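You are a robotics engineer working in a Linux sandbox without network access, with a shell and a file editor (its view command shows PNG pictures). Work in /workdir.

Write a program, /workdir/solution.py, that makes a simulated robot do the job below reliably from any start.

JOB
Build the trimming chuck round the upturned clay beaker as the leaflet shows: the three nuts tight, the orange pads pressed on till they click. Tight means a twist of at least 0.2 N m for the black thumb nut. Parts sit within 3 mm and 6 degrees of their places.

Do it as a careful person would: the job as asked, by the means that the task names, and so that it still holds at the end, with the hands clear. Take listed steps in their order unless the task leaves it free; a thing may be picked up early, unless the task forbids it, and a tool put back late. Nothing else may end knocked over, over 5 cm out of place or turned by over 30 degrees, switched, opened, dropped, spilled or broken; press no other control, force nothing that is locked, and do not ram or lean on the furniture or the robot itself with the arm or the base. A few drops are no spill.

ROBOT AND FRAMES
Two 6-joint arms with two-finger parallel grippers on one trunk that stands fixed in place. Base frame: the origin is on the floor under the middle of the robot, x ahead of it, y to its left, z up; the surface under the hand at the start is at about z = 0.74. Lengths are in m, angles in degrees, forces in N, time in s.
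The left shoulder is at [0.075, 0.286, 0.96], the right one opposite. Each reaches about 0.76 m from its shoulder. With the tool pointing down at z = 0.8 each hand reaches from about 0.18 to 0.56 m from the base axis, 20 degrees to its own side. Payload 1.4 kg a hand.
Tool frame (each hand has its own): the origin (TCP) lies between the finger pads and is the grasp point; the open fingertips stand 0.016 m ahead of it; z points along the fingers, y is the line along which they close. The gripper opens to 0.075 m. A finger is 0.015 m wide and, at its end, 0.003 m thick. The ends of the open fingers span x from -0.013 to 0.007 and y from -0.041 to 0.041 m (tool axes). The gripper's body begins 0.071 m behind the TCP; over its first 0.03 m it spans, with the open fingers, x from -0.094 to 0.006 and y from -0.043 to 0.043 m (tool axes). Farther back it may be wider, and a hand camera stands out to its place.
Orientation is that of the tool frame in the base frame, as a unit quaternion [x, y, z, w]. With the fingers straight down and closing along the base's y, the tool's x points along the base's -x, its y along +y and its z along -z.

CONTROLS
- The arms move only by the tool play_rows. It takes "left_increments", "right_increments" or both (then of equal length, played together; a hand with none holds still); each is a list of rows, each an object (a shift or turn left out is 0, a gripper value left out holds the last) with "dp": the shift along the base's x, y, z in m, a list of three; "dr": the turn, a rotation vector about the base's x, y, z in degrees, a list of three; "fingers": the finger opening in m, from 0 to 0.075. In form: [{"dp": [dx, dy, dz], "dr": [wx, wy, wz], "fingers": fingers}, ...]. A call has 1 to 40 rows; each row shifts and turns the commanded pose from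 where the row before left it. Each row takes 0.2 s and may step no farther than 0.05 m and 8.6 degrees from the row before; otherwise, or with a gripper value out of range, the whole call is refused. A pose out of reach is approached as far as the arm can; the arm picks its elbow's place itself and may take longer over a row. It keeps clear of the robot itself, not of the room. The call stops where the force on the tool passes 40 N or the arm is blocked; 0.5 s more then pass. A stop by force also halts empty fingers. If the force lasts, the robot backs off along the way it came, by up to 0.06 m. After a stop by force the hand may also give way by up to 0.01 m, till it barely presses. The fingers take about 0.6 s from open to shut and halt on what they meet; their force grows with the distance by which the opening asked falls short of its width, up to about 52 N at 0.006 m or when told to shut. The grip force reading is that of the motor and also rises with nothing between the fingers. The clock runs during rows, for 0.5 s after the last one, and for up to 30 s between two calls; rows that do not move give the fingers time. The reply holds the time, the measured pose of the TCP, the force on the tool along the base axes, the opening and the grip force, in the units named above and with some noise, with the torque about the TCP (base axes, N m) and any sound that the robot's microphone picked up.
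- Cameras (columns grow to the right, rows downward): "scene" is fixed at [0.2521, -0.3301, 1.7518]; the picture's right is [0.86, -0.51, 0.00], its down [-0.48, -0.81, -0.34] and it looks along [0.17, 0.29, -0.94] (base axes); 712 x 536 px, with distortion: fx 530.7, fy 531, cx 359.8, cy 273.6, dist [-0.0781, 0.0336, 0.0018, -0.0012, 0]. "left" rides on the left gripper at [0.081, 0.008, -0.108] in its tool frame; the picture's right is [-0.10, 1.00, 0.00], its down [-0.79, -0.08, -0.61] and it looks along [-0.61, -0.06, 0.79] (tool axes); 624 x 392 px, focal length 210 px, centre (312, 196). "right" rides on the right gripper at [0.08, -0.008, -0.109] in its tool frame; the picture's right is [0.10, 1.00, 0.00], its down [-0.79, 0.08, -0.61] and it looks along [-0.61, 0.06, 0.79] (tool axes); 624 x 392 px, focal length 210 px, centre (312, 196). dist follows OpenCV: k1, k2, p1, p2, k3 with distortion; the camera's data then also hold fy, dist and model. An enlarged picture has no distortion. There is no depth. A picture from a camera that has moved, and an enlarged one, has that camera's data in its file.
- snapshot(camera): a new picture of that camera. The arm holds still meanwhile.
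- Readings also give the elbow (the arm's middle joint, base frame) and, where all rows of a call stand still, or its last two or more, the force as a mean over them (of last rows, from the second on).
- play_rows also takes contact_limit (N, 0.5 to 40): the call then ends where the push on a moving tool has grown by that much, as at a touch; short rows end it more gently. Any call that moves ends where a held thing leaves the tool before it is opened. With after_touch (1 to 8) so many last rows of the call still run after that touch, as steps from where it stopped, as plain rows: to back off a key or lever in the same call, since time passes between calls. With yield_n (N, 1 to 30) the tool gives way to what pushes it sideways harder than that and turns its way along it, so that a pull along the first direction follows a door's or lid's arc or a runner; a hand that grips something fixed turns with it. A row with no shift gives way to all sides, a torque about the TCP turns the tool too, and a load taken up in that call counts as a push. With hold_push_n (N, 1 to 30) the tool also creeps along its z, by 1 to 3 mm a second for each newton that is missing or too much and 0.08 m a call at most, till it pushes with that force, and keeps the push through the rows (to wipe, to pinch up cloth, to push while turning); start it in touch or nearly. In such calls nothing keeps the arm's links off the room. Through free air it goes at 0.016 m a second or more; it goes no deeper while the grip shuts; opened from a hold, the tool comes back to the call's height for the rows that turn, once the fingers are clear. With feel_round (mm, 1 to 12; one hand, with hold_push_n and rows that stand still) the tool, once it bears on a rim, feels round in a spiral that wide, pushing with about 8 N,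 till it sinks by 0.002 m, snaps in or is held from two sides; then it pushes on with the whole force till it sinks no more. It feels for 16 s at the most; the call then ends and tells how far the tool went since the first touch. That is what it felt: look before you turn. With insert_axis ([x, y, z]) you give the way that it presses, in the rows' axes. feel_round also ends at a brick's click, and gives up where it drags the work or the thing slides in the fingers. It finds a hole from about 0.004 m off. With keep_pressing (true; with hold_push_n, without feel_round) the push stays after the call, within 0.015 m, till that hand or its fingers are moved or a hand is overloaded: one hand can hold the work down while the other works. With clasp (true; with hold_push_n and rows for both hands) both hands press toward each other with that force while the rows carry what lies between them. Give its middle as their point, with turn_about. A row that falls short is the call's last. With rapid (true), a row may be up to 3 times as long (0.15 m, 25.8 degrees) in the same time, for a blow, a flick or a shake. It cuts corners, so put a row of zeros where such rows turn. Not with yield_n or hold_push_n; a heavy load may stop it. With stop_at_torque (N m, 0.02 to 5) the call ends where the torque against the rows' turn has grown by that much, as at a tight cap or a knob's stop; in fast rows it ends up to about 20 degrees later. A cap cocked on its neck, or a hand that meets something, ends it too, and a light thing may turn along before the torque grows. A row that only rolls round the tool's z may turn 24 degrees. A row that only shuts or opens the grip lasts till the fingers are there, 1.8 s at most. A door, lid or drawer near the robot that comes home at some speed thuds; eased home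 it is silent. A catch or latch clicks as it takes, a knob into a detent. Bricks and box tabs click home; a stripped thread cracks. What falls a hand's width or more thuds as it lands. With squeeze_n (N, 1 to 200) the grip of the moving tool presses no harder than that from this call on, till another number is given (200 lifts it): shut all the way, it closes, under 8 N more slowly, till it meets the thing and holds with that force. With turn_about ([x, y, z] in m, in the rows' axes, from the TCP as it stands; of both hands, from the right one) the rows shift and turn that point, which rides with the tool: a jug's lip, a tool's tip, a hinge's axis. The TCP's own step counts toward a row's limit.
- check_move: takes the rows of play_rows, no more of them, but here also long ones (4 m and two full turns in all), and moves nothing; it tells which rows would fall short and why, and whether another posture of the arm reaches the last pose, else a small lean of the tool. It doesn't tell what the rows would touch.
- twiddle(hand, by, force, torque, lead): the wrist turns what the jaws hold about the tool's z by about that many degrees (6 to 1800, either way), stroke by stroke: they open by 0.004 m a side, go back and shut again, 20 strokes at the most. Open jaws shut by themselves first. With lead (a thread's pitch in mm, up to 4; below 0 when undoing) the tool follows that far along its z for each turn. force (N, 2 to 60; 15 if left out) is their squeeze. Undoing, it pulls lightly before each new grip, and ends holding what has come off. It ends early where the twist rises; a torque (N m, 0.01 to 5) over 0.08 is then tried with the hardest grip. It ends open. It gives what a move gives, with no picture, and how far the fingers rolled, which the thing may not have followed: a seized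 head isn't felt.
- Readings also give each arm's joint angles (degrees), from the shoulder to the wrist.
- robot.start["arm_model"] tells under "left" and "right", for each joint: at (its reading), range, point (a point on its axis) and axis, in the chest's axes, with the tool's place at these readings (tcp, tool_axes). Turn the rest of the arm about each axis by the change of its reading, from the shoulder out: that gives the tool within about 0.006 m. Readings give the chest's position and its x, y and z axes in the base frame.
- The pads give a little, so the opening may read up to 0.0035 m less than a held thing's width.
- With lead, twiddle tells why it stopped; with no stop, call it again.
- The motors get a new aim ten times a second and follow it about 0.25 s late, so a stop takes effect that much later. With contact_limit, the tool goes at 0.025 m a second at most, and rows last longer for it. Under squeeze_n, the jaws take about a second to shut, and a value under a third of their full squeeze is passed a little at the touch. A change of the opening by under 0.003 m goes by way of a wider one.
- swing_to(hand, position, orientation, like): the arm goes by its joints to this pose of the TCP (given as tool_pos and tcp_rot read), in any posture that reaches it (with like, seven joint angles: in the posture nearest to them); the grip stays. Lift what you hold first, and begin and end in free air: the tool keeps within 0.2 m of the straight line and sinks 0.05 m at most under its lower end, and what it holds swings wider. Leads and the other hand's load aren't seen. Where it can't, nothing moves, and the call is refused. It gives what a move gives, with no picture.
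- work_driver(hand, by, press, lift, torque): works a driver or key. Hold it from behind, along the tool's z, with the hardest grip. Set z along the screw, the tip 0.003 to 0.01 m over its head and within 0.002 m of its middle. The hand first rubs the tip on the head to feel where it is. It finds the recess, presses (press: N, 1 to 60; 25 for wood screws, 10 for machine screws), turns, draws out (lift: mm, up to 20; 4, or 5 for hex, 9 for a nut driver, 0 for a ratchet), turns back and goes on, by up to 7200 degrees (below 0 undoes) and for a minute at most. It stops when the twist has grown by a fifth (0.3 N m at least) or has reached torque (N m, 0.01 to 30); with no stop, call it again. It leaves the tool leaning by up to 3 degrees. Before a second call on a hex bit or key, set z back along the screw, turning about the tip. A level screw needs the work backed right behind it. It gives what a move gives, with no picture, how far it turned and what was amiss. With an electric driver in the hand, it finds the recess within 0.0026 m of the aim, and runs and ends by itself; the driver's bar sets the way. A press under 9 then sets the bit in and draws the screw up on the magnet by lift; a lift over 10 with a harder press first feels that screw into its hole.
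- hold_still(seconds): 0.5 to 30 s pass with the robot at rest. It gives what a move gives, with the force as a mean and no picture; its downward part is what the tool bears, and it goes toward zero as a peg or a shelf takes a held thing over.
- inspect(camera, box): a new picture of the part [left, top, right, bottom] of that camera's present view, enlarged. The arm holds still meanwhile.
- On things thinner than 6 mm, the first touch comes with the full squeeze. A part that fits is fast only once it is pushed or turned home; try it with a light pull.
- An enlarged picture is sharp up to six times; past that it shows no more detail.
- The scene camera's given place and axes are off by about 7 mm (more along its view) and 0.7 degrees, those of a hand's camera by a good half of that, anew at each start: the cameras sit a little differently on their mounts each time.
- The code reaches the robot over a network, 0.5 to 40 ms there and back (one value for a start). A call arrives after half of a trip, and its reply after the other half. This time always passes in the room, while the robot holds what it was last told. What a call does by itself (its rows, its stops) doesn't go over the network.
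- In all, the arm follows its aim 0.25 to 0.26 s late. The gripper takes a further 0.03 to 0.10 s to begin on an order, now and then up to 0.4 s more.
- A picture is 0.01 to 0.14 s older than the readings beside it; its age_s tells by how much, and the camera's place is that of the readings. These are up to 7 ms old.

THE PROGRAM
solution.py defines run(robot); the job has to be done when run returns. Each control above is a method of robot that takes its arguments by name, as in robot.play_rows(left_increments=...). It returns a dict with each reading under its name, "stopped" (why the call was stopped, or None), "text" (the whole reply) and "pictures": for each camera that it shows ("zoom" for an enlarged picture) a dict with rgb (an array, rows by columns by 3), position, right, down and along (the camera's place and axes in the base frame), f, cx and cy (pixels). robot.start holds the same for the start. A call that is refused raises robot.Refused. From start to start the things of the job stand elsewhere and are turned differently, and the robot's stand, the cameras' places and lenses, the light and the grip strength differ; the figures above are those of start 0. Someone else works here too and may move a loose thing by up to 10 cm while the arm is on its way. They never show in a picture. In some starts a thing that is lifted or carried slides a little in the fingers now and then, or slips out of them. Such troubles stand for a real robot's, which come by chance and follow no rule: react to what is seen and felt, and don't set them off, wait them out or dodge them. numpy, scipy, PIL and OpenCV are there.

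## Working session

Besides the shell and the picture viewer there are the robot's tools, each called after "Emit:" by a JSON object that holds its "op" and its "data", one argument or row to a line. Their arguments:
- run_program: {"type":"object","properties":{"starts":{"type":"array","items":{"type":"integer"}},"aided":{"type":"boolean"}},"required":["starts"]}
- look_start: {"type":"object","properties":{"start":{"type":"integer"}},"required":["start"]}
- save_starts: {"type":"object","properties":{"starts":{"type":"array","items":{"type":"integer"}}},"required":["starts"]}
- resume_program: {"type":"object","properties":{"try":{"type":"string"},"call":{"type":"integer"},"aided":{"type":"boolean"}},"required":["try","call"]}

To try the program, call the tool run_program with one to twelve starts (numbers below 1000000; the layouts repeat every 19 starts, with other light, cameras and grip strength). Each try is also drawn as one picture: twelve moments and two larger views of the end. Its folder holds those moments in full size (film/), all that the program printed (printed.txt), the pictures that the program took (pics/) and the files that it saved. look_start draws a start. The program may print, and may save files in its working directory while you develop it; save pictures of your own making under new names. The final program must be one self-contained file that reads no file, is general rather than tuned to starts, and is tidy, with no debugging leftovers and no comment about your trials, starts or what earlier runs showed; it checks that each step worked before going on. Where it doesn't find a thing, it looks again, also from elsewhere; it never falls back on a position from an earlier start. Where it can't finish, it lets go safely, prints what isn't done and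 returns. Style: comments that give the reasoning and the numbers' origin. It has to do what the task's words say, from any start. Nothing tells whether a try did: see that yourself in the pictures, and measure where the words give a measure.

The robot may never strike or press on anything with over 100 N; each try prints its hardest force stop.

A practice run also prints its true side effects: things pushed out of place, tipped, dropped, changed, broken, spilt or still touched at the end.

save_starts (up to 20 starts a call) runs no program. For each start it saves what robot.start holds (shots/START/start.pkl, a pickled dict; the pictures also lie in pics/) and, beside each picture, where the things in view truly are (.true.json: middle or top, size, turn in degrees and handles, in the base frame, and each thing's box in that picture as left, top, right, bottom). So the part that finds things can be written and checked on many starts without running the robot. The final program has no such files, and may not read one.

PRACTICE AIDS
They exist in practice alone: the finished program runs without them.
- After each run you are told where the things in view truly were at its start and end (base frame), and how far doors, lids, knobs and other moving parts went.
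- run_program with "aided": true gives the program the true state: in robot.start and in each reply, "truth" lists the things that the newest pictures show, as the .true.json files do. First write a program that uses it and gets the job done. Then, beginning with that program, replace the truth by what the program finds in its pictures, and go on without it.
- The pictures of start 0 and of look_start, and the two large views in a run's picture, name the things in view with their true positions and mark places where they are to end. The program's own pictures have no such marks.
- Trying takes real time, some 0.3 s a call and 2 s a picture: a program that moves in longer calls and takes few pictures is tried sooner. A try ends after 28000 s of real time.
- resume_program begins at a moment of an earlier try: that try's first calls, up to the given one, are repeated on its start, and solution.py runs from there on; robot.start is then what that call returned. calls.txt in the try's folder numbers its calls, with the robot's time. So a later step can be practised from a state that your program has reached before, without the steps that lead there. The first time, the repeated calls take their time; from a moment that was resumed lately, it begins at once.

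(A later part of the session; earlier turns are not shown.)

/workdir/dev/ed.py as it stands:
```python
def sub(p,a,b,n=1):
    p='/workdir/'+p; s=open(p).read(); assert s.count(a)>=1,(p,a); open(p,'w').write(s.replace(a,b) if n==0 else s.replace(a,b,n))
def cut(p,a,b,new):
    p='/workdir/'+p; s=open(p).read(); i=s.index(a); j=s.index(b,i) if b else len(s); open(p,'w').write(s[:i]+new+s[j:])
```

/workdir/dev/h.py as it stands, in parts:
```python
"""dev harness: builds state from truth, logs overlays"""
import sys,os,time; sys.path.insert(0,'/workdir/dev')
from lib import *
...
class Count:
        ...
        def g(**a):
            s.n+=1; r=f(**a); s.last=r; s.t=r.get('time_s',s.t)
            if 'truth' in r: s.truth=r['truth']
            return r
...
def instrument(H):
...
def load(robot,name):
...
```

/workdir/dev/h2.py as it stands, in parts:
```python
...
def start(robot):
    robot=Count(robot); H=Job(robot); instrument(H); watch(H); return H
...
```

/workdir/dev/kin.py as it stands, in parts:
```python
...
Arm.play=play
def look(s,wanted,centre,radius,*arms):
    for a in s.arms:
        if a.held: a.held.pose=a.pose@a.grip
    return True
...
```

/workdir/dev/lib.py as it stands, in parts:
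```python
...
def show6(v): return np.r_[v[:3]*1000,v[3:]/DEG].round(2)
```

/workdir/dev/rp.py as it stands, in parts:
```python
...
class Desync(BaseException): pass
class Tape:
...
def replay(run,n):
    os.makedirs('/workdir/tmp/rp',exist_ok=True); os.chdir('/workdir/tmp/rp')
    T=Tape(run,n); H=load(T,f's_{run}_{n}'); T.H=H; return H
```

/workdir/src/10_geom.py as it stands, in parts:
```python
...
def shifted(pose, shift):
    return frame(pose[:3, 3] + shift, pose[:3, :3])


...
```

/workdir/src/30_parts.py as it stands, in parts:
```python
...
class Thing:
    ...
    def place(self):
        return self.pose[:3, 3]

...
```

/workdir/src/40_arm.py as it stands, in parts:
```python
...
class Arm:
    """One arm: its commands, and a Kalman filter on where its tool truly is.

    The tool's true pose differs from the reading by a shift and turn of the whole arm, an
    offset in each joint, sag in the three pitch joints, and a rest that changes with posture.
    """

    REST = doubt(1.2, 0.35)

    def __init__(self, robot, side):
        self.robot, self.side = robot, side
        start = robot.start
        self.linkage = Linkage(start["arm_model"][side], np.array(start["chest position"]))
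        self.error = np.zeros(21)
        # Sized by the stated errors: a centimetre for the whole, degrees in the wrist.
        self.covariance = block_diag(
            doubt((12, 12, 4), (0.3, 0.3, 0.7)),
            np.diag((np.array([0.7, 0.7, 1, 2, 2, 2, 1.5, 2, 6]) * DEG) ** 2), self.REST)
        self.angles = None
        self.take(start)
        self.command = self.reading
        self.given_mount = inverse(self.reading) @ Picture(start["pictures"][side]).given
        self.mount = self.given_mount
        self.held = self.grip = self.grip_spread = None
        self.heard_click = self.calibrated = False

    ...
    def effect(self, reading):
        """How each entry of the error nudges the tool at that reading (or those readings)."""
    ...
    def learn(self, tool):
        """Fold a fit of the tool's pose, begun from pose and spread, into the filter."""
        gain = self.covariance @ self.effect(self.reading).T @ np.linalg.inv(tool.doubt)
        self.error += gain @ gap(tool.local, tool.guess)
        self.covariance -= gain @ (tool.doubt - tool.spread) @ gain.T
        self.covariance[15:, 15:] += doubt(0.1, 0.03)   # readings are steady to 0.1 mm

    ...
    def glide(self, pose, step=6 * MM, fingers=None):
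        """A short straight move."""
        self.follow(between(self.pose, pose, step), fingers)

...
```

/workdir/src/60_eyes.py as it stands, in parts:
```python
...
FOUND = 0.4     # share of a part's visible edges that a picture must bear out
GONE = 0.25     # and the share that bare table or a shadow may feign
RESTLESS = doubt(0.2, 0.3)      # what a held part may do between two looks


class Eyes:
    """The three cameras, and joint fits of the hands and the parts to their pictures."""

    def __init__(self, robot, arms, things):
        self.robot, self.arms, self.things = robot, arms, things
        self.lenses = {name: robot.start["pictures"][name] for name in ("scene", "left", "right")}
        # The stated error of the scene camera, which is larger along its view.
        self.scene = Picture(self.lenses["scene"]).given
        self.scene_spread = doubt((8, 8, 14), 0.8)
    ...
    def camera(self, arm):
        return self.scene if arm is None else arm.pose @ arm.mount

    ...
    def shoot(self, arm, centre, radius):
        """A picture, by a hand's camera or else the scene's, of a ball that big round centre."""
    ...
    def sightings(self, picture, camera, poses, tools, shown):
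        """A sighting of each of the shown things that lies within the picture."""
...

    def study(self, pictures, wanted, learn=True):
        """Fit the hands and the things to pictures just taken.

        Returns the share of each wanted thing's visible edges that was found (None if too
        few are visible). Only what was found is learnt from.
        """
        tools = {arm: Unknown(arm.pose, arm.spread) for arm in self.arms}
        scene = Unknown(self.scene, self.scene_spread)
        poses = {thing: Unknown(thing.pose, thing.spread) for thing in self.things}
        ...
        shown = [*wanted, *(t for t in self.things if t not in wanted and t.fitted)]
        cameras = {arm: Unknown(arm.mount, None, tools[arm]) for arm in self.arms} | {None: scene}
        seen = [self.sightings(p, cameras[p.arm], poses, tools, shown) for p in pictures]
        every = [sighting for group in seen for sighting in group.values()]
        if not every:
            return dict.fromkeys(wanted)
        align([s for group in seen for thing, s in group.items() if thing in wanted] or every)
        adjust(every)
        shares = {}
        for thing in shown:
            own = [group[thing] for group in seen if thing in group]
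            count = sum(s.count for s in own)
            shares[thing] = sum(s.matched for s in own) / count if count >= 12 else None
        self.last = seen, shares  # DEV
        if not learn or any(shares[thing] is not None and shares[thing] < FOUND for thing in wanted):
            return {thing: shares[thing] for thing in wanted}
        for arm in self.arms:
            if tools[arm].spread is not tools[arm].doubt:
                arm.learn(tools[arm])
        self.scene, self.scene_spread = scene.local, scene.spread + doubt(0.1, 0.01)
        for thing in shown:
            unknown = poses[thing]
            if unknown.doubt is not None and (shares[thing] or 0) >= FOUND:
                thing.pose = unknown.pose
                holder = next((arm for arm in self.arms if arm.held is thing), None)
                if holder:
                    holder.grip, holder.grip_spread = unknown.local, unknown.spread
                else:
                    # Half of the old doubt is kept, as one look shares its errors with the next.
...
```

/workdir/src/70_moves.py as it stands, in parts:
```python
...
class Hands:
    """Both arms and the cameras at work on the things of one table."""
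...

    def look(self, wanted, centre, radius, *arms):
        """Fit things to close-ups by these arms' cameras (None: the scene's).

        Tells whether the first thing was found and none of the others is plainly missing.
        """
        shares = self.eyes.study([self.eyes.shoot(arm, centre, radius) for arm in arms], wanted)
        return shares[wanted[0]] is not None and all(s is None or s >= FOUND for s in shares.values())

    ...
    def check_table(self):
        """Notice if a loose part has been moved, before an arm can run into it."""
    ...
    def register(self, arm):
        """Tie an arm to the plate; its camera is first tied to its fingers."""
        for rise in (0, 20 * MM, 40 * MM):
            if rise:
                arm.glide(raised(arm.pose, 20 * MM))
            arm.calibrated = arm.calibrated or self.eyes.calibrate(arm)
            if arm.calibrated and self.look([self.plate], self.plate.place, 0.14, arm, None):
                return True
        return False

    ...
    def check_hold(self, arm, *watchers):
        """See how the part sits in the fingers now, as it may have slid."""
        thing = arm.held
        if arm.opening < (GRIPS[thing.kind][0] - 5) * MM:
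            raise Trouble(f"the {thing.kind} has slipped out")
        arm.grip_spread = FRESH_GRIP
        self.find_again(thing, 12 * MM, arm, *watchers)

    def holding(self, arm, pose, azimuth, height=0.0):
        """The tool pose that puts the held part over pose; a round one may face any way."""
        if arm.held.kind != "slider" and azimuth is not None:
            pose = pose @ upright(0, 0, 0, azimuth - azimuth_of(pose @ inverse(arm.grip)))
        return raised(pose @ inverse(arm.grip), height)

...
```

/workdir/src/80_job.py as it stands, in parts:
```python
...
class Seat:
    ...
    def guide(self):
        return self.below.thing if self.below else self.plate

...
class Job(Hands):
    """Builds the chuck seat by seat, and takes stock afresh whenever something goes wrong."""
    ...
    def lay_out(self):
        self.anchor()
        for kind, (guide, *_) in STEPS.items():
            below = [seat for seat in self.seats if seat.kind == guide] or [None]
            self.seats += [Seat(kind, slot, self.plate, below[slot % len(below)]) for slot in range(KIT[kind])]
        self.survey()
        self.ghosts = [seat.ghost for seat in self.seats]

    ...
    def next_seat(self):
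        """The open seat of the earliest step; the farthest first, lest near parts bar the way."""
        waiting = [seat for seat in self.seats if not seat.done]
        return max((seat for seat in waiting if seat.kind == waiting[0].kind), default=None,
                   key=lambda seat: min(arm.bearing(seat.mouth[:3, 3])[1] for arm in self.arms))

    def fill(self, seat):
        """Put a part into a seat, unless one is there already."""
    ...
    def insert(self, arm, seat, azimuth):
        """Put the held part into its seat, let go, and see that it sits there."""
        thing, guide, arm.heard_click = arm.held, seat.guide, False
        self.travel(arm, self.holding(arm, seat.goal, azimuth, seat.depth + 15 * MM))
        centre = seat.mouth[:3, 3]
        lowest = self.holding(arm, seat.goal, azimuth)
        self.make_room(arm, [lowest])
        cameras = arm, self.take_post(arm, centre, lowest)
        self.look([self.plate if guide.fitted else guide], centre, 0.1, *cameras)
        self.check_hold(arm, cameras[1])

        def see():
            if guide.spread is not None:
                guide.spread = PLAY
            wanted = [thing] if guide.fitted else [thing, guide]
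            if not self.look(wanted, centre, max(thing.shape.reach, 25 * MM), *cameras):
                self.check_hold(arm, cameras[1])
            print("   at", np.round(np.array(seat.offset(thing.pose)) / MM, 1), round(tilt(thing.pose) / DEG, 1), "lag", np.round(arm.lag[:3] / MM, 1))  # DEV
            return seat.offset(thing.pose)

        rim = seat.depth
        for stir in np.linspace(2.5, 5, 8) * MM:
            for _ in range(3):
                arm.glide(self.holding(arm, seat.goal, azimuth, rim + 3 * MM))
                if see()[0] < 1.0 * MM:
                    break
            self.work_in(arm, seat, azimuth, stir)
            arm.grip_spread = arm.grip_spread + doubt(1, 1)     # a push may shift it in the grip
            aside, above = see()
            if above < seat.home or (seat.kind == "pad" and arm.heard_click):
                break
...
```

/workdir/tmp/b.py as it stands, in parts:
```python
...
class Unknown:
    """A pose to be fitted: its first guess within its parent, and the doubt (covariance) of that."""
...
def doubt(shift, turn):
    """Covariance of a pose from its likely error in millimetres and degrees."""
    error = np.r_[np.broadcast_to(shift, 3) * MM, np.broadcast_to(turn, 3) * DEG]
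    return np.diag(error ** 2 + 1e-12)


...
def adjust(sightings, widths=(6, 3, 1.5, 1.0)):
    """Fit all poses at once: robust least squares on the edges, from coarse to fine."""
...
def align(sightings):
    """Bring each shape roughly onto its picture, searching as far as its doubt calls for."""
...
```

View /workdir/tmp/m.jpg

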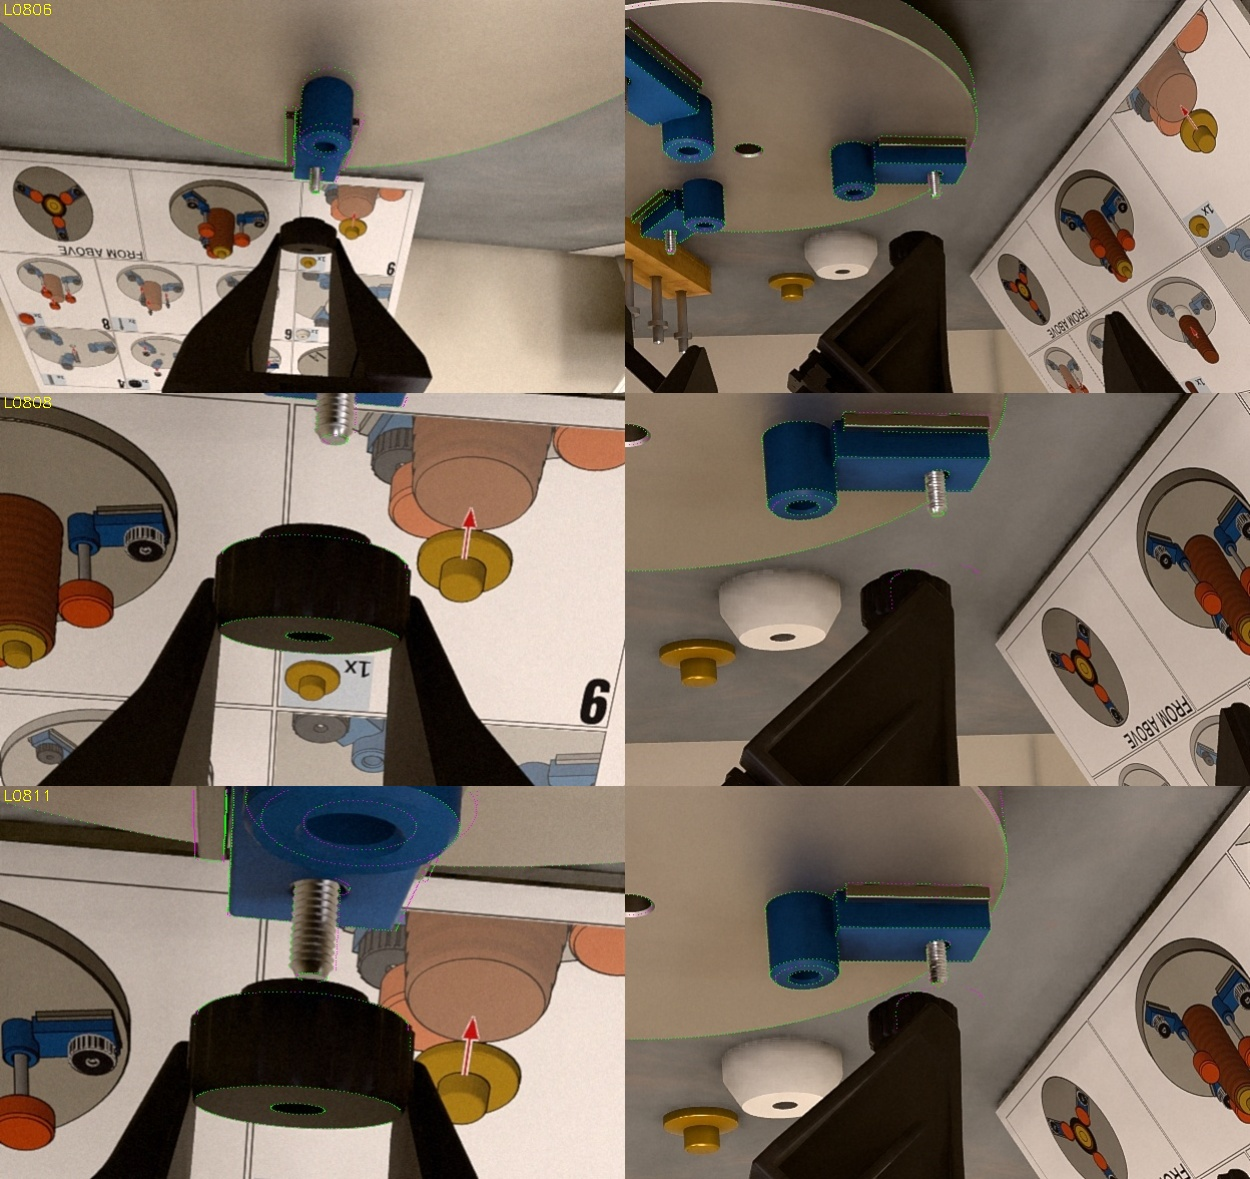

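```bash
cd /workdir; python - <<'E'
import sys; sys.path.insert(0,'dev')
from ed import *
cut('src/60_eyes.py','    def study(self','        shares = {}\n','''    def fit(self, pictures, wanted, jolted=None, jolt=None):
        """Fit the hands and the things to pictures; one hand may start out a jolt from its place."""
        tools = {arm: Unknown(arm.pose, arm.spread) for arm in self.arms}
        if jolted:
            tools[jolted] = Unknown(jolted.pose, jolted.spread + LOST)
            tools[jolted].local = shifted(jolted.pose, jolt)
        scene = Unknown(self.scene, self.scene_spread)
        poses = {thing: Unknown(thing.pose, thing.spread) for thing in self.things}
        for arm in self.arms:
            if arm.held:
                poses[arm.held] = Unknown(arm.grip, arm.grip_spread + RESTLESS, tools[arm])
        shown = [*wanted, *(t for t in self.things if t not in wanted and t.fitted)]
        cameras = {arm: Unknown(arm.mount, None, tools[arm]) for arm in self.arms} | {None: scene}
        seen = [self.sightings(p, cameras[p.arm], poses, tools, shown) for p in pictures]
        every = [sighting for group in seen for sighting in group.values()]
        if every:
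            align([s for group in seen for thing, s in group.items() if thing in wanted] or every)
            adjust(every)
        return Fit(sum(s.matched for s in every) / max(sum(s.count for s in every), 1), seen, tools, scene, poses)

    def study(self, pictures, wanted, learn=True):
        """Fit the hands and the things to pictures just taken.

        Returns the share of each wanted thing's visible edges that was found (None if too
        few are visible). Only what was found is learnt from.
        """
        _, seen, tools, scene, poses = self.fit(pictures, wanted)
        shown = [*wanted, *(t for t in self.things if t not in wanted and t.fitted)]
''')
sub('src/60_eyes.py','''between two looks
''','''between two looks
LOST = doubt(5, 0.7)            # how far a hand may be from its place when a fit has gone astray

Fit = collections.namedtuple("Fit", "share seen tools scene poses")
''')
E
cat > tmp/q.py <<'E'
import sys; sys.path.insert(0,'/workdir/dev')
from rp import *
H=replay('036_start3',783)
st=H.eyes.study
def f(P,w,*a,**k):
    a_=H.arms[1]
    if H.robot.n>803:
        ax=H.eyes.camera(a_)[:3,2]
        for j in (None,0,-5,-10,5,10):
            t=time.time()
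            F=H.eyes.fit(P,w,*(() if j is None else (a_,ax*j*MM)))
            print('     ',j,round(F.share,3),show6(gap(F.tools[a_].local,a_.pose)),[[(t.kind[:3],s.count,round(s.share,2)) for t,s in g.items() if s.count] for g in F.seen],round(time.time()-t,2))
    r=st(P,w,*a,**k)
    if H.robot.n>820: raise Desync
    return r
H.eyes.study=f
try: H.check_table(); H.fill(H.next_seat())
except Desync as e: print(e)
E
python tmp/q.py | tail -24 | sed -E "s/ +/ /g;s/'//g"
```

```text
 None 0.815 [-1.66 -1.36 -0.12 0.25 0.08 -0.75] [[(pla, 349, 0.84), (sli, 185, 0.62)], [(pla, 439, 0.84), (sli, 156, 0.86), (sli, 126, 0.86), (sli, 130, 0.85)]] 0.2
 0 0.878 [-9.36 -1.31 2.35 0.01 -1.17 -1.28] [[(pla, 344, 0.94), (sli, 173, 0.88)], [(pla, 439, 0.84), (sli, 155, 0.86), (sli, 126, 0.88), (sli, 130, 0.85)]] 0.18
 -5 0.823 [-2.64 -1.3 0.23 0.09 -0.07 -1.18] [[(pla, 348, 0.87), (sli, 180, 0.61)], [(pla, 439, 0.84), (sli, 156, 0.87), (sli, 126, 0.87), (sli, 130, 0.85)]] 0.18
 -10 0.876 [-9.38 -1.3 2.36 0. -1.18 -1.29] [[(pla, 345, 0.94), (sli, 172, 0.88)], [(pla, 439, 0.84), (sli, 155, 0.86), (sli, 126, 0.88), (sli, 130, 0.85)]] 0.18
 5 0.823 [-2.48 -1.35 0.18 0.11 -0.05 -1.14] [[(pla, 348, 0.88), (sli, 180, 0.58)], [(pla, 439, 0.84), (sli, 156, 0.86), (sli, 126, 0.88), (sli, 130, 0.85)]] 0.18
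 10 0.826 [-3.33 -1.57 0.45 0.25 -0.18 -0.86] [[(pla, 347, 0.88), (sli, 184, 0.61)], [(pla, 439, 0.84), (sli, 156, 0.85), (sli, 126, 0.88), (sli, 130, 0.85)]] 0.19
[806] look {plate: 0.84} ld[-0.86 0.29 -0.17 0.15 -0.38 0.25] rd[-1.66 -1.36 -0.12 0.27 0.1 -0.74]
 None 0.862 [-0.27 0.22 0.08 0.03 -0.05 0.1 ] [[(nut, 222, 0.95), (pla, 59, 0.63), (sli, 34, 0.76)], [(nut, 34, 0.18), (pla, 277, 0.86), (sli, 255, 0.95)]] 0.19
 0 0.849 [-9.6 -2.3 2.48 -0.24 -0.51 -0.22] [[(nut, 220, 0.92), (pla, 63, 0.43), (sli, 52, 0.65)], [(nut, 34, 0.82), (pla, 260, 0.84), (sli, 258, 0.94)]] 0.16
 -5 0.848 [-9.59 -2.31 2.46 -0.22 -0.51 -0.22] [[(nut, 220, 0.93), (pla, 63, 0.41), (sli, 52, 0.65)], [(nut, 34, 0.82), (pla, 264, 0.84), (sli, 258, 0.94)]] 0.16
 -10 0.85 [-9.6 -2.3 2.48 -0.24 -0.5 -0.23] [[(nut, 220, 0.92), (pla, 63, 0.44), (sli, 52, 0.65)], [(nut, 34, 0.82), (pla, 262, 0.84), (sli, 258, 0.94)]] 0.16
 5 0.848 [-9.6 -2.31 2.48 -0.21 -0.51 -0.22] [[(nut, 220, 0.92), (pla, 63, 0.4), (sli, 52, 0.69)], [(nut, 34, 0.82), (pla, 261, 0.84), (sli, 258, 0.94)]] 0.16
 10 0.849 [-9.6 -2.29 2.48 -0.23 -0.5 -0.23] [[(nut, 220, 0.92), (pla, 63, 0.41), (sli, 52, 0.67)], [(nut, 34, 0.82), (pla, 262, 0.84), (sli, 258, 0.94)]] 0.16
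[808] look {nut: 0.84} ld[0.26 0.26 0.23 0.02 0.05 0.06] rd[-0.27 0.22 0.08 0.03 -0.05 0.1 ] nutd[267.52 151.57 51.38 1. -1.03 24.13]
 None 0.718 [-0.18 0.04 0.19 -0.1 -0.28 -0.13] [[(nut, 255, 0.95), (pla, 411, 0.66), (sli, 450, 0.5)], [(nut, 31, 0.23), (pla, 308, 0.78), (sli, 264, 0.94)]] 0.22
 0 0.577 [-8.72 -3.02 1.88 -0.04 -0.5 0.54] [[(nut, 254, 0.94), (pla, 343, 0.3), (sli, 528, 0.24)], [(nut, 31, 0.87), (pla, 338, 0.8), (sli, 251, 0.95)]] 0.2
 -5 0.581 [-8.71 -3.07 1.95 0. -0.41 0.72] [[(nut, 254, 0.94), (pla, 345, 0.33), (sli, 524, 0.24)], [(nut, 31, 0.87), (pla, 341, 0.8), (sli, 250, 0.95)]] 0.19
 -10 0.563 [-8.56 -3.18 1.99 0.11 -0.26 0.94] [[(nut, 255, 0.94), (pla, 404, 0.28), (sli, 519, 0.25)], [(nut, 31, 0.84), (pla, 336, 0.8), (sli, 250, 0.95)]] 0.2
 5 0.575 [-8.68 -3.11 1.95 0.06 -0.42 0.73] [[(nut, 255, 0.94), (pla, 345, 0.32), (sli, 521, 0.23)], [(nut, 31, 0.84), (pla, 337, 0.8), (sli, 250, 0.95)]] 0.2
 10 0.583 [-8.77 -2.9 1.94 -0.2 -0.49 0.58] [[(nut, 254, 0.94), (pla, 343, 0.31), (sli, 525, 0.25)], [(nut, 30, 0.87), (pla, 340, 0.8), (sli, 251, 0.95)]] 0.2
[811] look {nut: 0.87} ld[-0.25 0.02 0.1 0.01 0.04 0.01] rd[-0.18 0.04 0.19 -0.1 -0.27 -0.14] nutd[ 1.94 1.58 -13.64 -0.51 -0.26 0.56]
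 at [ 0.9 15.2] 0.2 lag [-0. -0.5 -0.1]
 lowered 16.2 [1.3 1.4 4. ]
813: wanted play_rows
```

```bash
cd /workdir; grep -v -E "^SAVED|stops so far|find\[|lead|rd\[0.   0.   0. |d\[0. 0. 0. 0. 0. 0.\]$" runs/036_start3/log.txt | awk '/^plan nut 4.42/{exit} 1' | grep -E "rd\[|^plan|push|final|!!|lowered" | sed -E "s/ +/ /g;s/'//g;s/ld\[[^]]*\]//" | cut -c1-135 | head -90
```

```text
[83] look {plate: 0.77} rd[-8.81 -3.14 10.4 2.02 -0.68 0.58]
plan slider 2.91 right 33 130 -10 (0, 0) [0.28 0.05 0.74] [ 0.6 -0.11 0.78]
!! slider 1: the slider is not where it should be
[191] look {plate: 0.79} rd[-3.15 -1.3 1.47 0.7 0.04 -0.01]
plan slider 3.63 left 12 -85 -5 (0, 0) [ 0.23 -0.02 0.74] [0.44 0.07 0.74]
[212] look {slider: 0.89}  sliderd[ 1.16 -0.16 0.02 0.01 0.03 -0.47]
[214] look {slider: 0.88}  sliderd[ 0.11 0.14 0.04 0.01 -0. 0.07]
[216] look {slider: 0.87}  sliderd[-0.37 0.03 -0.02 0.03 -0. -0.06]
[220] look {slider: 0.87}  sliderd[ 0.68 -1.26 23.39 -0.24 -0.12 -1.21]
[222] look {slider: 0.88}  sliderd[202.71 94.59 7.13 0.64 0.33 81.8 ]
[231] look {slider: 0.87}  sliderd[-1.05 1.97 -0.11 0.01 0.05 0.02]
plan slider 1.79 right 30 35 35 (0, 0) [0.44 0.07 0.74] [ 0.6 -0.11 0.78]
[234] look {slider: 0.75} rd[-17.8 4.24 -10.55 -0.37 -0.15 0. ] sliderd[ 6.77 1.05 -0.01 0.01 0.02 1.36]
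[236] look {slider: 0.74} rd[-0.57 0.21 -0.5 -0.23 -0.5 -0.03] sliderd[0.42 0.19 0.01 0.02 0.04 0.09]
[238] look {slider: 0.74} rd[-0.15 -0.1 0.17 0.06 -0.25 -0.02] sliderd[ 0.11 0.22 -0.02 -0. 0.03 0.07]
[242] look {slider: 0.91} rd[0. 0. 0. 0. 0. 0.] sliderd[ 0.05 0.32 22.9 -0.51 2.05 0.4 ]
[246] look {plate: 0.81}  rd[-0.27 -4.35 -0.82 0.34 0.12 -0.46]
[248] look {slider: 0.44}  rd[-0.48 -0.04 0.21 -0.04 -0.12 -0.25] sliderd[ 144.81 -184.39 55.27 4.09 -5.46 -3.1 ]
[253] look {slider: 0.48}  rd[-1.06 -0.89 0.29 -0.08 -0.16 -0.1 ] sliderd[ -0.77 4.66 -23.09 -6.1 5.23 3.2 ]
[256] look {slider: 0.52}  rd[-1.52 -2.86 4.2 0.54 -0.27 -0.27] sliderd[11.13 1.27 17.66 3.37 -4.04 -0.18]
[259] look {slider: 0.61}  rd[-1.73 -1.88 0.79 -0.83 0.14 -0.1 ] sliderd[-7. -0.69 -8.82 -2.01 2.15 0.1 ]
 lowered 25.3 [2.9 0.7 3.7]
 lowered 24.2 [4.4 1.6 4.1]
[265] look {slider: 0.66}  rd[-2.18 0.01 0.46 -0.21 0.09 -0.2 ] sliderd[ 4.59 3.4 -3.91 0.39 -0.23 0.84]
[268] look {slider: 0.64}  rd[-0.2 0.78 -3.44 -0.02 0.18 -0.16] sliderd[-0.78 0.01 0.8 0.49 -0.01 -0.53]
[271] look {slider: 0.66}  rd[-2.05 -0.83 2.38 -0.4 -0. -0.1 ] sliderd[-6.35 -3.81 2.16 -0.37 0.06 -0.66]
[274] look {slider: 0.67}  rd[-2.05 -0.07 1.72 -0.38 -0. -0.05] sliderd[1.6 1.77 2.01 0.03 0.23 0.16]
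 lowered 21.8 [3.4 1.3 4.8]
 lowered 21.1 [5.6 1.9 4.5]
[282] look {slider: 0.69}  rd[-2.52 -0.92 1.8 0.33 0.24 -0.44] sliderd[ 5.21 1.16 -5.92 1.73 -1.72 -0.78]
[285] look {slider: 0.57}  rd[ 0.72 0.39 2.2 0.21 -0.03 -0.02] sliderd[-3.98 -0.56 2.59 -1.1 2.27 0.94]
[288] look {slider: 0.68}  rd[-0.25 0.09 0.2 -0.09 0.04 -0.09] sliderd[ 4.36 0.9 3.63 0.28 -1.01 0.18]
[291] look {slider: 0.66}  rd[-0.27 -0.28 -0.51 -0.19 0.12 -0.24] sliderd[-3.03 -1.14 -2.84 -0.65 0.4 -0.43]
 lowered 21.1 [5.1 1.3 6.5]
 lowered 20.9 [5.6 1.5 5.2]
[299] look {slider: 0.65}  rd[-2.82 -1.77 1.33 -0.24 0.2 -0.31] sliderd[ 2.74 -0.87 -3.89 0.24 -2.27 -0.38]
[302] look {slider: 0.58}  rd[-0.59 -0.49 1.03 -0.06 -0.01 -0.21] sliderd[-5.98 -0.2 2.02 -0.4 2.72 0.59]
[305] look {slider: 0.63}  rd[-0.2 -0.06 -1.39 -0.12 -0.09 -0.06] sliderd[ 3.35 0.23 0.09 0.46 -0.21 0.2 ]
 lowered 24.9 [1.9 1.6 3.2]
 lowered 20.9 [3.7 0.5 4.6]
 lowered 20.4 [5.8 0.6 5. ]
[313] look {slider: 0.68}  rd[-3.13 -0.69 1.93 -0.67 0.15 -0.12] sliderd[ 2.61 0.41 -2.16 0.37 -2.75 -0.79]
[316] look {slider: 0.55}  rd[ 0.56 -0.29 0.72 -0.06 -0.29 0.22] sliderd[-4.43 -1.85 2.42 -0.72 2.66 0.9 ]
[319] look {slider: 0.54}  rd[ 0.38 -0.16 -0.65 -0.04 -0.03 -0.18] sliderd[ 7.85 3.85 6.27 0.79 -1.27 -0.3 ]
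[322] look {slider: 0.66}  rd[-1.47 -2.36 2.78 -0.38 -0.05 -0.06] sliderd[-9.59 -5.42 -1.6 -0.75 1.33 -0.11]
 lowered 3.8 [-3.4 -0.6 4.3]
 lowered 0.1 [-3.8 1.2 3.6]
[337] look {slider: 0.65}  rd[-2.84 -0.12 0.06 -0.72 0.3 -0.07] sliderd[ -4.34 3.67 -29.06 -0.22 0.29 -1.22]
[342] look {slider: 0.56}  rd[-4.82 -1.72 -0.23 -0.03 0.32 -0.43] sliderd[-0.63 0.4 -0.19 0.15 -0. -0.52]
 final slider 1 [8.7 0.5] 0.6
!! slider 1: the slider 1 does not sit right
[419] look {plate: 0.82} rd[-1.54 1.52 -0.01 0.61 -0.48 0.24]
plan slider 2.84 right 45 20 20 (0, 0) [ 0.58 -0.11 0.78] [ 0.6 -0.11 0.78]
[440] look {slider: 0.55} rd[ 1.1 0.37 -0.26 0.7 -0.37 -0.39] sliderd[ 4.13 -1.4 -0.01 -0. 0.01 0.97]
[442] look {slider: 0.57} rd[-1.25 0.23 1.6 -0.09 -0.29 -0.02] sliderd[ 1.62 0.44 -0.32 0.01 0.05 -0.17]
[444] look {slider: 0.69} rd[-0.68 -0.56 0.44 -0.08 -0.15 -0.09] sliderd[ 0.75 0.03 -0.27 0.01 0.05 2. ]
[448] look {slider: 0.92} rd[-0.77 0.64 -1.53 0.18 -0.09 -0.2 ] sliderd[ 3.66 2. 20.33 0.02 0.45 -2.25]
[452] look {plate: 0.84}  rd[-1.12 -0.08 0.28 0.11 0.03 0.04]
[454] look {slider: 0.64}  rd[-2.12 -0.23 0.53 -0.02 -0.29 -0.08] sliderd[-3.96 -5.29 20.93 0.03 -1.99 1.4 ]
[457] look {slider: 0.62}  rd[-0.87 -1.38 0.29 -0.03 -0.17 -0.4 ] sliderd[ 11.12 3.2 -13.38 -0.09 0.47 -1.12]
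[460] look {slider: 0.65}  rd[-0.4 -0.02 0.5 0.03 -0.07 -0.12] sliderd[0.21 0.83 0.28 0.14 0.77 0.25]
 lowered 2.2 [1. 1. 4.7]
[472] look {slider: 0.7}  rd[-1.5 -1.21 1.49 0.09 -0.94 -0.47] sliderd[ 0.88 0.57 -24.43 0.15 -0.93 -0.07]
[475] look {slider: 0.73}  rd[-1.13 -0.08 -1.65 -0.1 0.03 -0.29] sliderd[-1.55 0.08 0.68 -0.39 0.67 -0.22]
 lowered 2.3 [1.1 0.5 4.2]
[479] look {slider: 0.68}  rd[-0.26 -0.01 1.52 0. -0.03 0.1 ] sliderd[ 1.29 0.21 -0.66 0.18 -0.43 -0.16]
[482] look {slider: 0.7}  rd[-0.86 0.2 -1.43 -0.03 -0.06 -0.12] sliderd[-1.2 -0.44 0.45 -0.25 0.33 0.28]
 lowered 2.3 [ 1.2 -0.7 4.4]
 lowered -1.1 [ 0.5 -0.6 2.5]
[488] look {slider: 0.74}  rd[-0.45 0.09 1.5 -0.05 -0.25 -0.16] sliderd[ 1.1 -0.56 -3.68 -0.62 0.37 0.72]
[493] look {slider: 0.8}  rd[-3.83 -0.95 -0.19 0.01 -0.01 -0.5 ] sliderd[ 0.18 0.64 -0.12 0.64 -0.38 -0.21]
 final slider 1 [0.8 0.3] 0.6
plan slider 1.07 right 21 60 40 (0, 0) [0.28 0.05 0.74] [ 0.52 -0.07 0.78]
[500] look {slider: 0.9} rd[-0.57 0.68 -5.35 0.16 -0.72 -0.06] sliderd[ 4.18 -6.86 0.1 -0.01 0.06 0.21]
[502] look {slider: 0.88} rd[ 0.09 0.24 -0.55 0.09 -0.73 -0.01] sliderd[ 0.71 0.08 0.06 -0.01 0.09 0.27]
[504] look {slider: 0.88} rd[ 0.03 0.05 -0.37 -0.01 -0.11 0. ] sliderd[-0.04 -0.06 0.04 0. 0.02 -0.22]
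[507] look {slider: 0.92} rd[0. 0. 0. 0. 0. 0.] sliderd[-0.13 0.65 23. -0.51 0.47 0.19]
!! DROP slider at [0.38 0.02 0.83] call 509
!! slider 2: forced drop
[585] look {plate: 0.85} rd[-4.74 0.57 0.77 1.04 -0.59 -0.12]
plan slider 1.87 left 36 -35 -50 (0, 0) [0.32 0.04 0.74] [ 0.52 -0.07 0.78]
[606] look {slider: 0.9}  sliderd[ 2.37 -2.26 0.06 -0.01 -0.01 0.09]
[608] look {slider: 0.87}  sliderd[-1.12 -0.63 -0. 0. -0. -0.11]
[610] look {slider: 0.9}  sliderd[-0.14 0.23 -0.02 -0. 0.01 0.15]
[613] look {slider: 0.91}  sliderd[ 1.36 -0.78 25.77 -0.11 0.29 -0.55]
[617] look {plate: 0.76}  rd[-3.63 -0.42 -0.43 0.97 -0.39 0.09]
[619] look {slider: 0.82}  rd[-0.09 -0.64 0.23 0.08 -0.02 0.03] sliderd[191.33 -98.8 49.95 0.06 -0. -16.44]
[622] look {slider: 0.74}  rd[-0.26 -0.04 0.12 -0. -0.03 -0.03] sliderd[ 0.2 -0.88 -12.66 0.08 -0.02 -0.07]
[625] look {slider: 0.77}  rd[-0.21 -0.12 0.04 -0.01 -0.02 -0.01] sliderd[-1.19 -1.04 -2.54 -0.06 -0.29 -0.12]
[628] look {slider: 0.81}  rd[-0.24 -0.12 0.07 -0.01 -0.01 -0.01] sliderd[ 0.23 -0.19 0.42 -0.05 -0.01 -0.02]
```

```bash
cd /workdir; python - <<'E'
import sys; sys.path.insert(0,'dev')
from ed import *
sub('src/40_arm.py','''    REST = doubt(1.2, 0.35)
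''','''    REST = doubt(1.2, 0.35)
    # Sized by the stated errors: a centimetre for the whole, degrees in the wrist.
    UNKNOWN = block_diag(doubt((12, 12, 4), (0.3, 0.3, 0.7)),
                         np.diag((np.array([0.7, 0.7, 1, 2, 2, 2, 1.5, 2, 6]) * DEG) ** 2), REST)
''')
cut('src/40_arm.py','        self.error = np.zeros(21)','        self.angles = None','''        self.error, self.covariance = np.zeros(21), self.UNKNOWN.copy()
''')
sub('src/60_eyes.py','''            tools[jolted] = Unknown(jolted.pose, jolted.spread + LOST)
''','''            effect = jolted.effect(jolted.reading)
            tools[jolted] = Unknown(jolted.pose, jolted.spread + effect @ jolted.UNKNOWN @ effect.T * LOST)
''')
sub('src/60_eyes.py','LOST = doubt(5, 0.7) ','LOST = 0.25 ')
E
cat > tmp/q.py <<'E'
import sys; sys.path.insert(0,'/workdir/dev')
from rp import *
def probe(H,stop):
    st=H.eyes.study
    def f(P,w,*a,**k):
        if w[0].kind=='plate':
          for a_ in [p.arm for p in P if p.arm]:
            ax=H.eyes.camera(a_)[:3,2]
            for j in (None,0,-8,-16,-24,-32,8,16,24):
                F=H.eyes.fit(P,w,*(() if j is None else (a_,ax*j*MM)))
                print('     ',a_.side,j,round(F.share,3),show6(gap(F.tools[a_].local,a_.pose)),[[(t.kind[:3],s.count,round(s.share,2)) for t,s in g.items() if s.count] for g in F.seen])
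        r=st(P,w,*a,**k)
        if H.robot.n>=stop: raise Desync
        return r
    H.eyes.study=f
os.chdir('/workdir/tmp/rp')
T=Tape('036_start3',0); T.start=pickle.load(open('/workdir/shots/3/start.pkl','rb')); H=Job(Count(T)); T.H=H; instrument(H); probe(H,83)
try: H.lay_out()
except Desync as e: print(e)
H=replay('036_start3',198); probe(H,246)
try: H.check_table(); H.fill(H.next_seat())
except Desync as e: print(e)
E
python tmp/q.py | grep -v "look {'[^p]" | sed -E "s/ +/ /g;s/'//g" | cut -c1-150
```

```text
[5] look {plate: 0.88}
 left None 0.818 [-15.4 6.37 -5.3 -0.22 4.15 -0.8 ] [[(pla, 675, 0.68)], [(pla, 907, 0.92)]]
 left 0 0.818 [-12.97 7.09 -5.76 -0.22 4.25 -1.12] [[(pla, 674, 0.68)], [(pla, 907, 0.92)]]
 left -8 0.902 [-30.42 0.48 -3.05 0.15 3.23 1.02] [[(pla, 659, 0.88)], [(pla, 907, 0.92)]]
 left -16 0.906 [-32.18 -0.59 -2.63 0.23 3.14 1.26] [[(pla, 661, 0.89)], [(pla, 907, 0.92)]]
 left -24 0.869 [-26.48 5.82 -4.42 0.08 3.06 0.03] [[(pla, 659, 0.8)], [(pla, 907, 0.92)]]
 left -32 0.869 [-25.57 7.83 -4.7 0.08 2.96 -0.3 ] [[(pla, 661, 0.8)], [(pla, 907, 0.92)]]
 left 8 0.799 [-13.12 1.26 -1.38 0.47 4.82 -0.4 ] [[(pla, 677, 0.64)], [(pla, 907, 0.92)]]
 left 16 0.768 [-7.73 -2.68 0.15 1.35 5.2 -0.62] [[(pla, 678, 0.57)], [(pla, 907, 0.92)]]
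 left 24 0.736 [ 2.32 -15.41 -0.09 2.34 3.92 -0.37] [[(pla, 705, 0.5)], [(pla, 907, 0.92)]]
[79] look {plate: 0.82} ld[-15.4 6.37 -5.3 -0.22 4.15 -0.8 ]
 right None 0.769 [-7.31 -4.38 9.71 2.08 -0.66 0.85] [[(pla, 717, 0.57)], [(pla, 910, 0.92)]]
 right 0 0.772 [-7.84 -5.72 10.02 2.37 -0.66 0.9 ] [[(pla, 720, 0.58)], [(pla, 910, 0.92)]]
 right -8 0.844 [-20.17 -2.69 13.23 2.76 -1.67 -0.7 ] [[(pla, 710, 0.74)], [(pla, 910, 0.92)]]
 right -16 0.914 [-27.86 -1.44 11.77 2.23 -3.07 -0.84] [[(pla, 704, 0.9)], [(pla, 910, 0.92)]]
 right -24 0.916 [-27.82 -1.58 11.79 2.23 -3.07 -0.81] [[(pla, 704, 0.91)], [(pla, 910, 0.92)]]
 right -32 0.911 [-27.68 -1.99 11.78 2.24 -3.06 -0.72] [[(pla, 704, 0.89)], [(pla, 910, 0.92)]]
 right 8 0.774 [-2.81 9.3 9.54 1.01 -2.02 0.05] [[(pla, 715, 0.58)], [(pla, 910, 0.92)]]
 right 16 0.748 [ 8.59 2.9 7.37 2.67 -0.35 0.93] [[(pla, 744, 0.53)], [(pla, 910, 0.92)]]
 right 24 0.745 [13.35 9.06 7.81 0.61 0.23 0.64] [[(pla, 748, 0.53)], [(pla, 910, 0.92)]]
[83] look {plate: 0.77} rd[-7.31 -4.38 9.71 2.08 -0.66 0.85]

[203] look {pad: 0.98} padd[0. 0. 0. 0. 0. 0.]
[204] look {pad: 0.98} padd[0. 0. 0. 0. 0. 0.]
[205] look {pad: 0.89} padd[0. 0. 0. 0. 0. 0.]
[210] look {pin: 0.61} pind[0. 0. 0. 0. 0. 0.]
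plan slider 3.63 left 12 -85 -5 (0, 0) [ 0.23 -0.02 0.74] [0.44 0.07 0.74]
231: wanted play_rows
```

```bash
cd /workdir; python - <<'E'
import sys; sys.path.insert(0,'dev')
from ed import *
cut('src/60_eyes.py','    def fit(self','        shares = {}\n','''    def fit(self, pictures, wanted, lost=None, jolt=0.0):
        """Fit the hands and the things to pictures; a lost hand sets out a jolt along its view."""
        tools = {arm: Unknown(arm.pose, arm.spread) for arm in self.arms}
        if lost:
            effect = lost.effect(lost.reading)
            tools[lost] = Unknown(lost.pose, lost.spread + effect @ LOST @ effect.T)
            tools[lost].local = shifted(lost.pose, self.camera(lost)[:3, 2] * jolt)
        scene = Unknown(self.scene, self.scene_spread)
        poses = {thing: Unknown(thing.pose, thing.spread) for thing in self.things}
        for arm in self.arms:
            if arm.held:
                poses[arm.held] = Unknown(arm.grip, arm.grip_spread + RESTLESS, tools[arm])
        shown = [*wanted, *(t for t in self.things if t not in wanted and t.fitted)]
        cameras = {arm: Unknown(arm.mount, None, tools[arm]) for arm in self.arms} | {None: scene}
        seen = [self.sightings(p, cameras[p.arm], poses, tools, shown) for p in pictures]
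        every = [sighting for group in seen for sighting in group.values()]
        if every:
            align([s for group in seen for thing, s in group.items() if thing in wanted] or every)
            adjust(every)
        share = sum(s.matched for s in every) / max(sum(s.count for s in every), 1)
        return Fit(share - 0.02 * bool(lost), lost, seen, tools, scene, {t: poses[t] for t in shown})

    def study(self, pictures, wanted, learn=True, thorough=False):
        """Fit the hands and the things to pictures just taken.

        Returns the share of each wanted thing's visible edges that was found (None if too
        few are visible). Only what was found is learnt from. Seen from a wrong distance, half
        of the edges can still be made to fit, so a thorough study tries other distances, too.
        """
        fits = [self.fit(pictures, wanted)]
        fits += [self.fit(pictures, wanted, picture.arm, jolt) for picture in pictures
                 for jolt in JOLTS if thorough and picture.arm]
        _, lost, seen, tools, scene, poses = max(fits, key=by_score)
        if lost: print("!! lost", lost.side, round(fits[0].share, 3), round(max(f.share for f in fits) + 0.02, 3), np.round(gap(tools[lost].local, lost.pose)[:3] / MM, 1))  # DEV
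''')
cut('src/60_eyes.py','        shares = {}\n',None,'''        shares = {}
        for thing in poses:
            own = [group[thing] for group in seen if thing in group]
            count = sum(s.count for s in own)
            shares[thing] = sum(s.matched for s in own) / count if count >= 12 else None
        self.last = seen, shares  # DEV
        if not learn or any(shares[thing] is not None and shares[thing] < FOUND for thing in wanted):
            return {thing: shares[thing] for thing in wanted}
        if lost:
            lost.covariance += LOST
        for arm in self.arms:
            if tools[arm].spread is not tools[arm].doubt:
                arm.learn(tools[arm])
        if scene.spread is not scene.doubt:
            self.scene, self.scene_spread = scene.local, scene.spread + doubt(0.1, 0.01)
        for thing, unknown in poses.items():
            if unknown.doubt is not None and (shares[thing] or 0) >= FOUND:
                thing.pose = unknown.pose
                holder = next((arm for arm in self.arms if arm.held is thing), None)
                if holder:
                    holder.grip, holder.grip_spread = unknown.local, unknown.spread
                else:
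                    # Half of the old doubt is kept, as one look shares its errors with the next.
                    thing.spread = (unknown.spread + thing.spread) / 2
        return {thing: shares[thing] for thing in wanted}
''')
sub('src/60_eyes.py','''        if scene.spread is not scene.doubt:
            self.scene, self.scene_spread = scene.local, scene.spread + doubt(0.1, 0.01)
''','''        self.scene, self.scene_spread = scene.local, scene.spread + doubt(0.1, 0.01)
''')
cut('src/60_eyes.py','LOST = 0.25 ','class Eyes','''LOST = Arm.UNKNOWN / 4          # what is in doubt again once a hand has turned up out of place
JOLTS = np.arange(-30, 31, 10) * MM     # a fit finds its own way over some 5 mm

Fit = collections.namedtuple("Fit", "share lost seen tools scene poses")


''')
sub('src/70_moves.py','def look(self, wanted, centre, radius, *arms):','def look(self, wanted, centre, radius, *arms, thorough=False):')
sub('src/70_moves.py','''        shares = self.eyes.study([self.eyes.shoot(arm, centre, radius) for arm in arms], wanted)
''','''        pictures = [self.eyes.shoot(arm, centre, radius) for arm in arms]
        shares = self.eyes.study(pictures, wanted, thorough=thorough)
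''')
sub('src/70_moves.py','self.plate.place, 0.14, arm, None):','self.plate.place, 0.14, arm, None, thorough=True):')
sub('src/80_job.py','''        self.look([self.plate if guide.fitted else guide], centre, 0.1, *cameras)
        self.check_hold(arm, cameras[1])

''','''
''')
sub('src/80_job.py','''        rim = seat.depth
        for stir in np.linspace(2.5, 5, 8) * MM:
''','''        for count, stir in enumerate(np.linspace(2.5, 5, 8) * MM):
            if count % 3 == 0:      # take bearings, and again if the part keeps catching
                rim = seat.depth
                if count:
                    arm.glide(self.holding(arm, seat.goal, azimuth, rim + 15 * MM))
                self.look([self.plate if guide.fitted else guide], centre, 0.1, *cameras, thorough=True)
                self.check_hold(arm, cameras[1])
''')
sub('dev/kin.py','def look(s,wanted,centre,radius,*arms):','def look(s,wanted,centre,radius,*arms,**k):')
E
cat > tmp/q.py <<'E'
import sys; sys.path.insert(0,'/workdir/dev')
from rp import *
import io,contextlib
os.chdir('/workdir/tmp/rp')
for d in sys.argv[1:]:
    n=d.split('start')[1]
    if not os.path.exists(f'/workdir/shots/{n}/start.pkl'): continue
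    T=Tape(d,0); T.start=pickle.load(open(f'/workdir/shots/{n}/start.pkl','rb')); H=Job(Count(T)); T.H=H; instrument(H)
    reg=Hands.register; k=[0]
    def r(arm):
        x=reg(H,arm); k[0]+=1
        if k[0]==2: raise Desync('ok')
        return x
    H.register=r; out=io.StringIO()
    with contextlib.redirect_stdout(out):
        try: H.lay_out()
        except Desync as e: print(e)
    print(d,' | '.join(out.getvalue().split('\n')[1:]),flush=True)
E
ls shots | tr '\n' ' '; python tmp/q.py 036_start1 036_start2 036_start3 036_start4 | sed -E "s/ +/ /g;s/'//g" | cut -c1-300
```

```text
0 1 10 11 12 13 14 15 16 17 18 2 3 4 5 6 7 8 9 036_start1 [76] look {plate: 0.86} ld[-10.97 -2.29 5.14 -2.3 0.03 2.29] | [80] look {plate: 0.86} rd[-7.22 -7.85 -1.17 -0.65 2.57 -1.96] | ok | 
036_start2 [49] look {plate: 0.93} ld[-10.36 -5.67 -0.94 0.2 1.32 1.52] | [53] look {plate: 0.93} rd[-10.39 -3.38 1.82 2.34 0.06 0.87] | ok | 
036_start3 !! lost left 0.818 0.906 [-32.1 -0.5 -2.6] | [79] look {plate: 0.91} ld[-32.12 -0.54 -2.65 0.23 3.14 1.25] | !! lost right 0.769 0.914 [-27.8 -1.8 11.8] | [83] look {plate: 0.91} rd[-27.76 -1.78 11.79 2.24 -3.06 -0.77] | ok | 
036_start4 [77] look {plate: 0.89} ld[ 7.54 16.38 -6.84 4.09 1.63 2.79] | [81] look {plate: 0.94} rd[ 0.58 -1.97 -4.2 -2.27 1.39 -0.73] | ok | 
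```

```bash
cd /workdir; for f in runs/026*/log.txt runs/030*/log.txt runs/032*/log.txt; do echo -n "$(echo $f | cut -d/ -f2) "; grep -E "look \{'plate'" $f | sed -n 2,3p | sed -E "s/.*plate': ([0-9.]+)\} (.d\[ *[^ ]+ +[^ ]+ +[^ ]+).*/\1 \2/" | tr '\n' ' ' | sed -E 's/ +/ /g'; echo; done
```

```text
026_start1 0.86 ld[-9.18 -1.02 4.87 0.85 rd[-7.49 -7.62 -0.98 
026_start16 0.86 ld[-6.65 -5.48 3.6 0.93 rd[-13.1 8.64 1.59 
026_start18 0.85 ld[ 6.74 -5.7 0.12 0.91 rd[ 3.95 -7.87 -5.2 
026_start7 0.86 ld[ -4.79 -10.31 3.1 0.91 rd[-3.75 -3.99 3.02 
030_start21 0.82 ld[ 2.4 -5.2 -1.35 0.82 rd[-2.16 -2.35 3.03 
030_start22 0.88 ld[-0.4 6.69 -0.27 0.9 rd[ 3.74 5.64 12.13 
030_start23 0.91 ld[ 8.95 15.27 -6.97 0.96 rd[ 0.28 0.64 -1.4 
030_start24 0.93 ld[-3.09 12.65 -2.96 0.94 rd[-2.5 10.24 0.72 
030_start29 0.89 ld[ 1.9 1.06 -1.13 0.89 rd[ 1.71 -6.73 -1.07 
030_start34 0.93 ld[-10.4 7.38 0.67 0.95 rd[-7.68 5.55 -1.74 
030_start36 0.87 ld[-15. -15.35 2.99 0.89 rd[-12.94 -10.79 -8.92 
030_start37 0.91 ld[12.85 -0.8 -1.6 0.94 rd[16.36 -3.96 -5.82 
032_start25 0.92 ld[ 0.03 -29.46 7.48 0.86 rd[ 5.38 -13.24 8.55 
032_start27 0.9 ld[-13.64 -4.9 -0.95 0.75 rd[-2.41 4.43 4.28 
032_start31 0.82 ld[ -6.83 -13.42 0.03 0.78 rd[ 0.34 -14.8 6.44 
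032_start32 0.86 ld[ 7.18 4.66 -0.38 0.89 rd[11.27 6.97 4.44 
```

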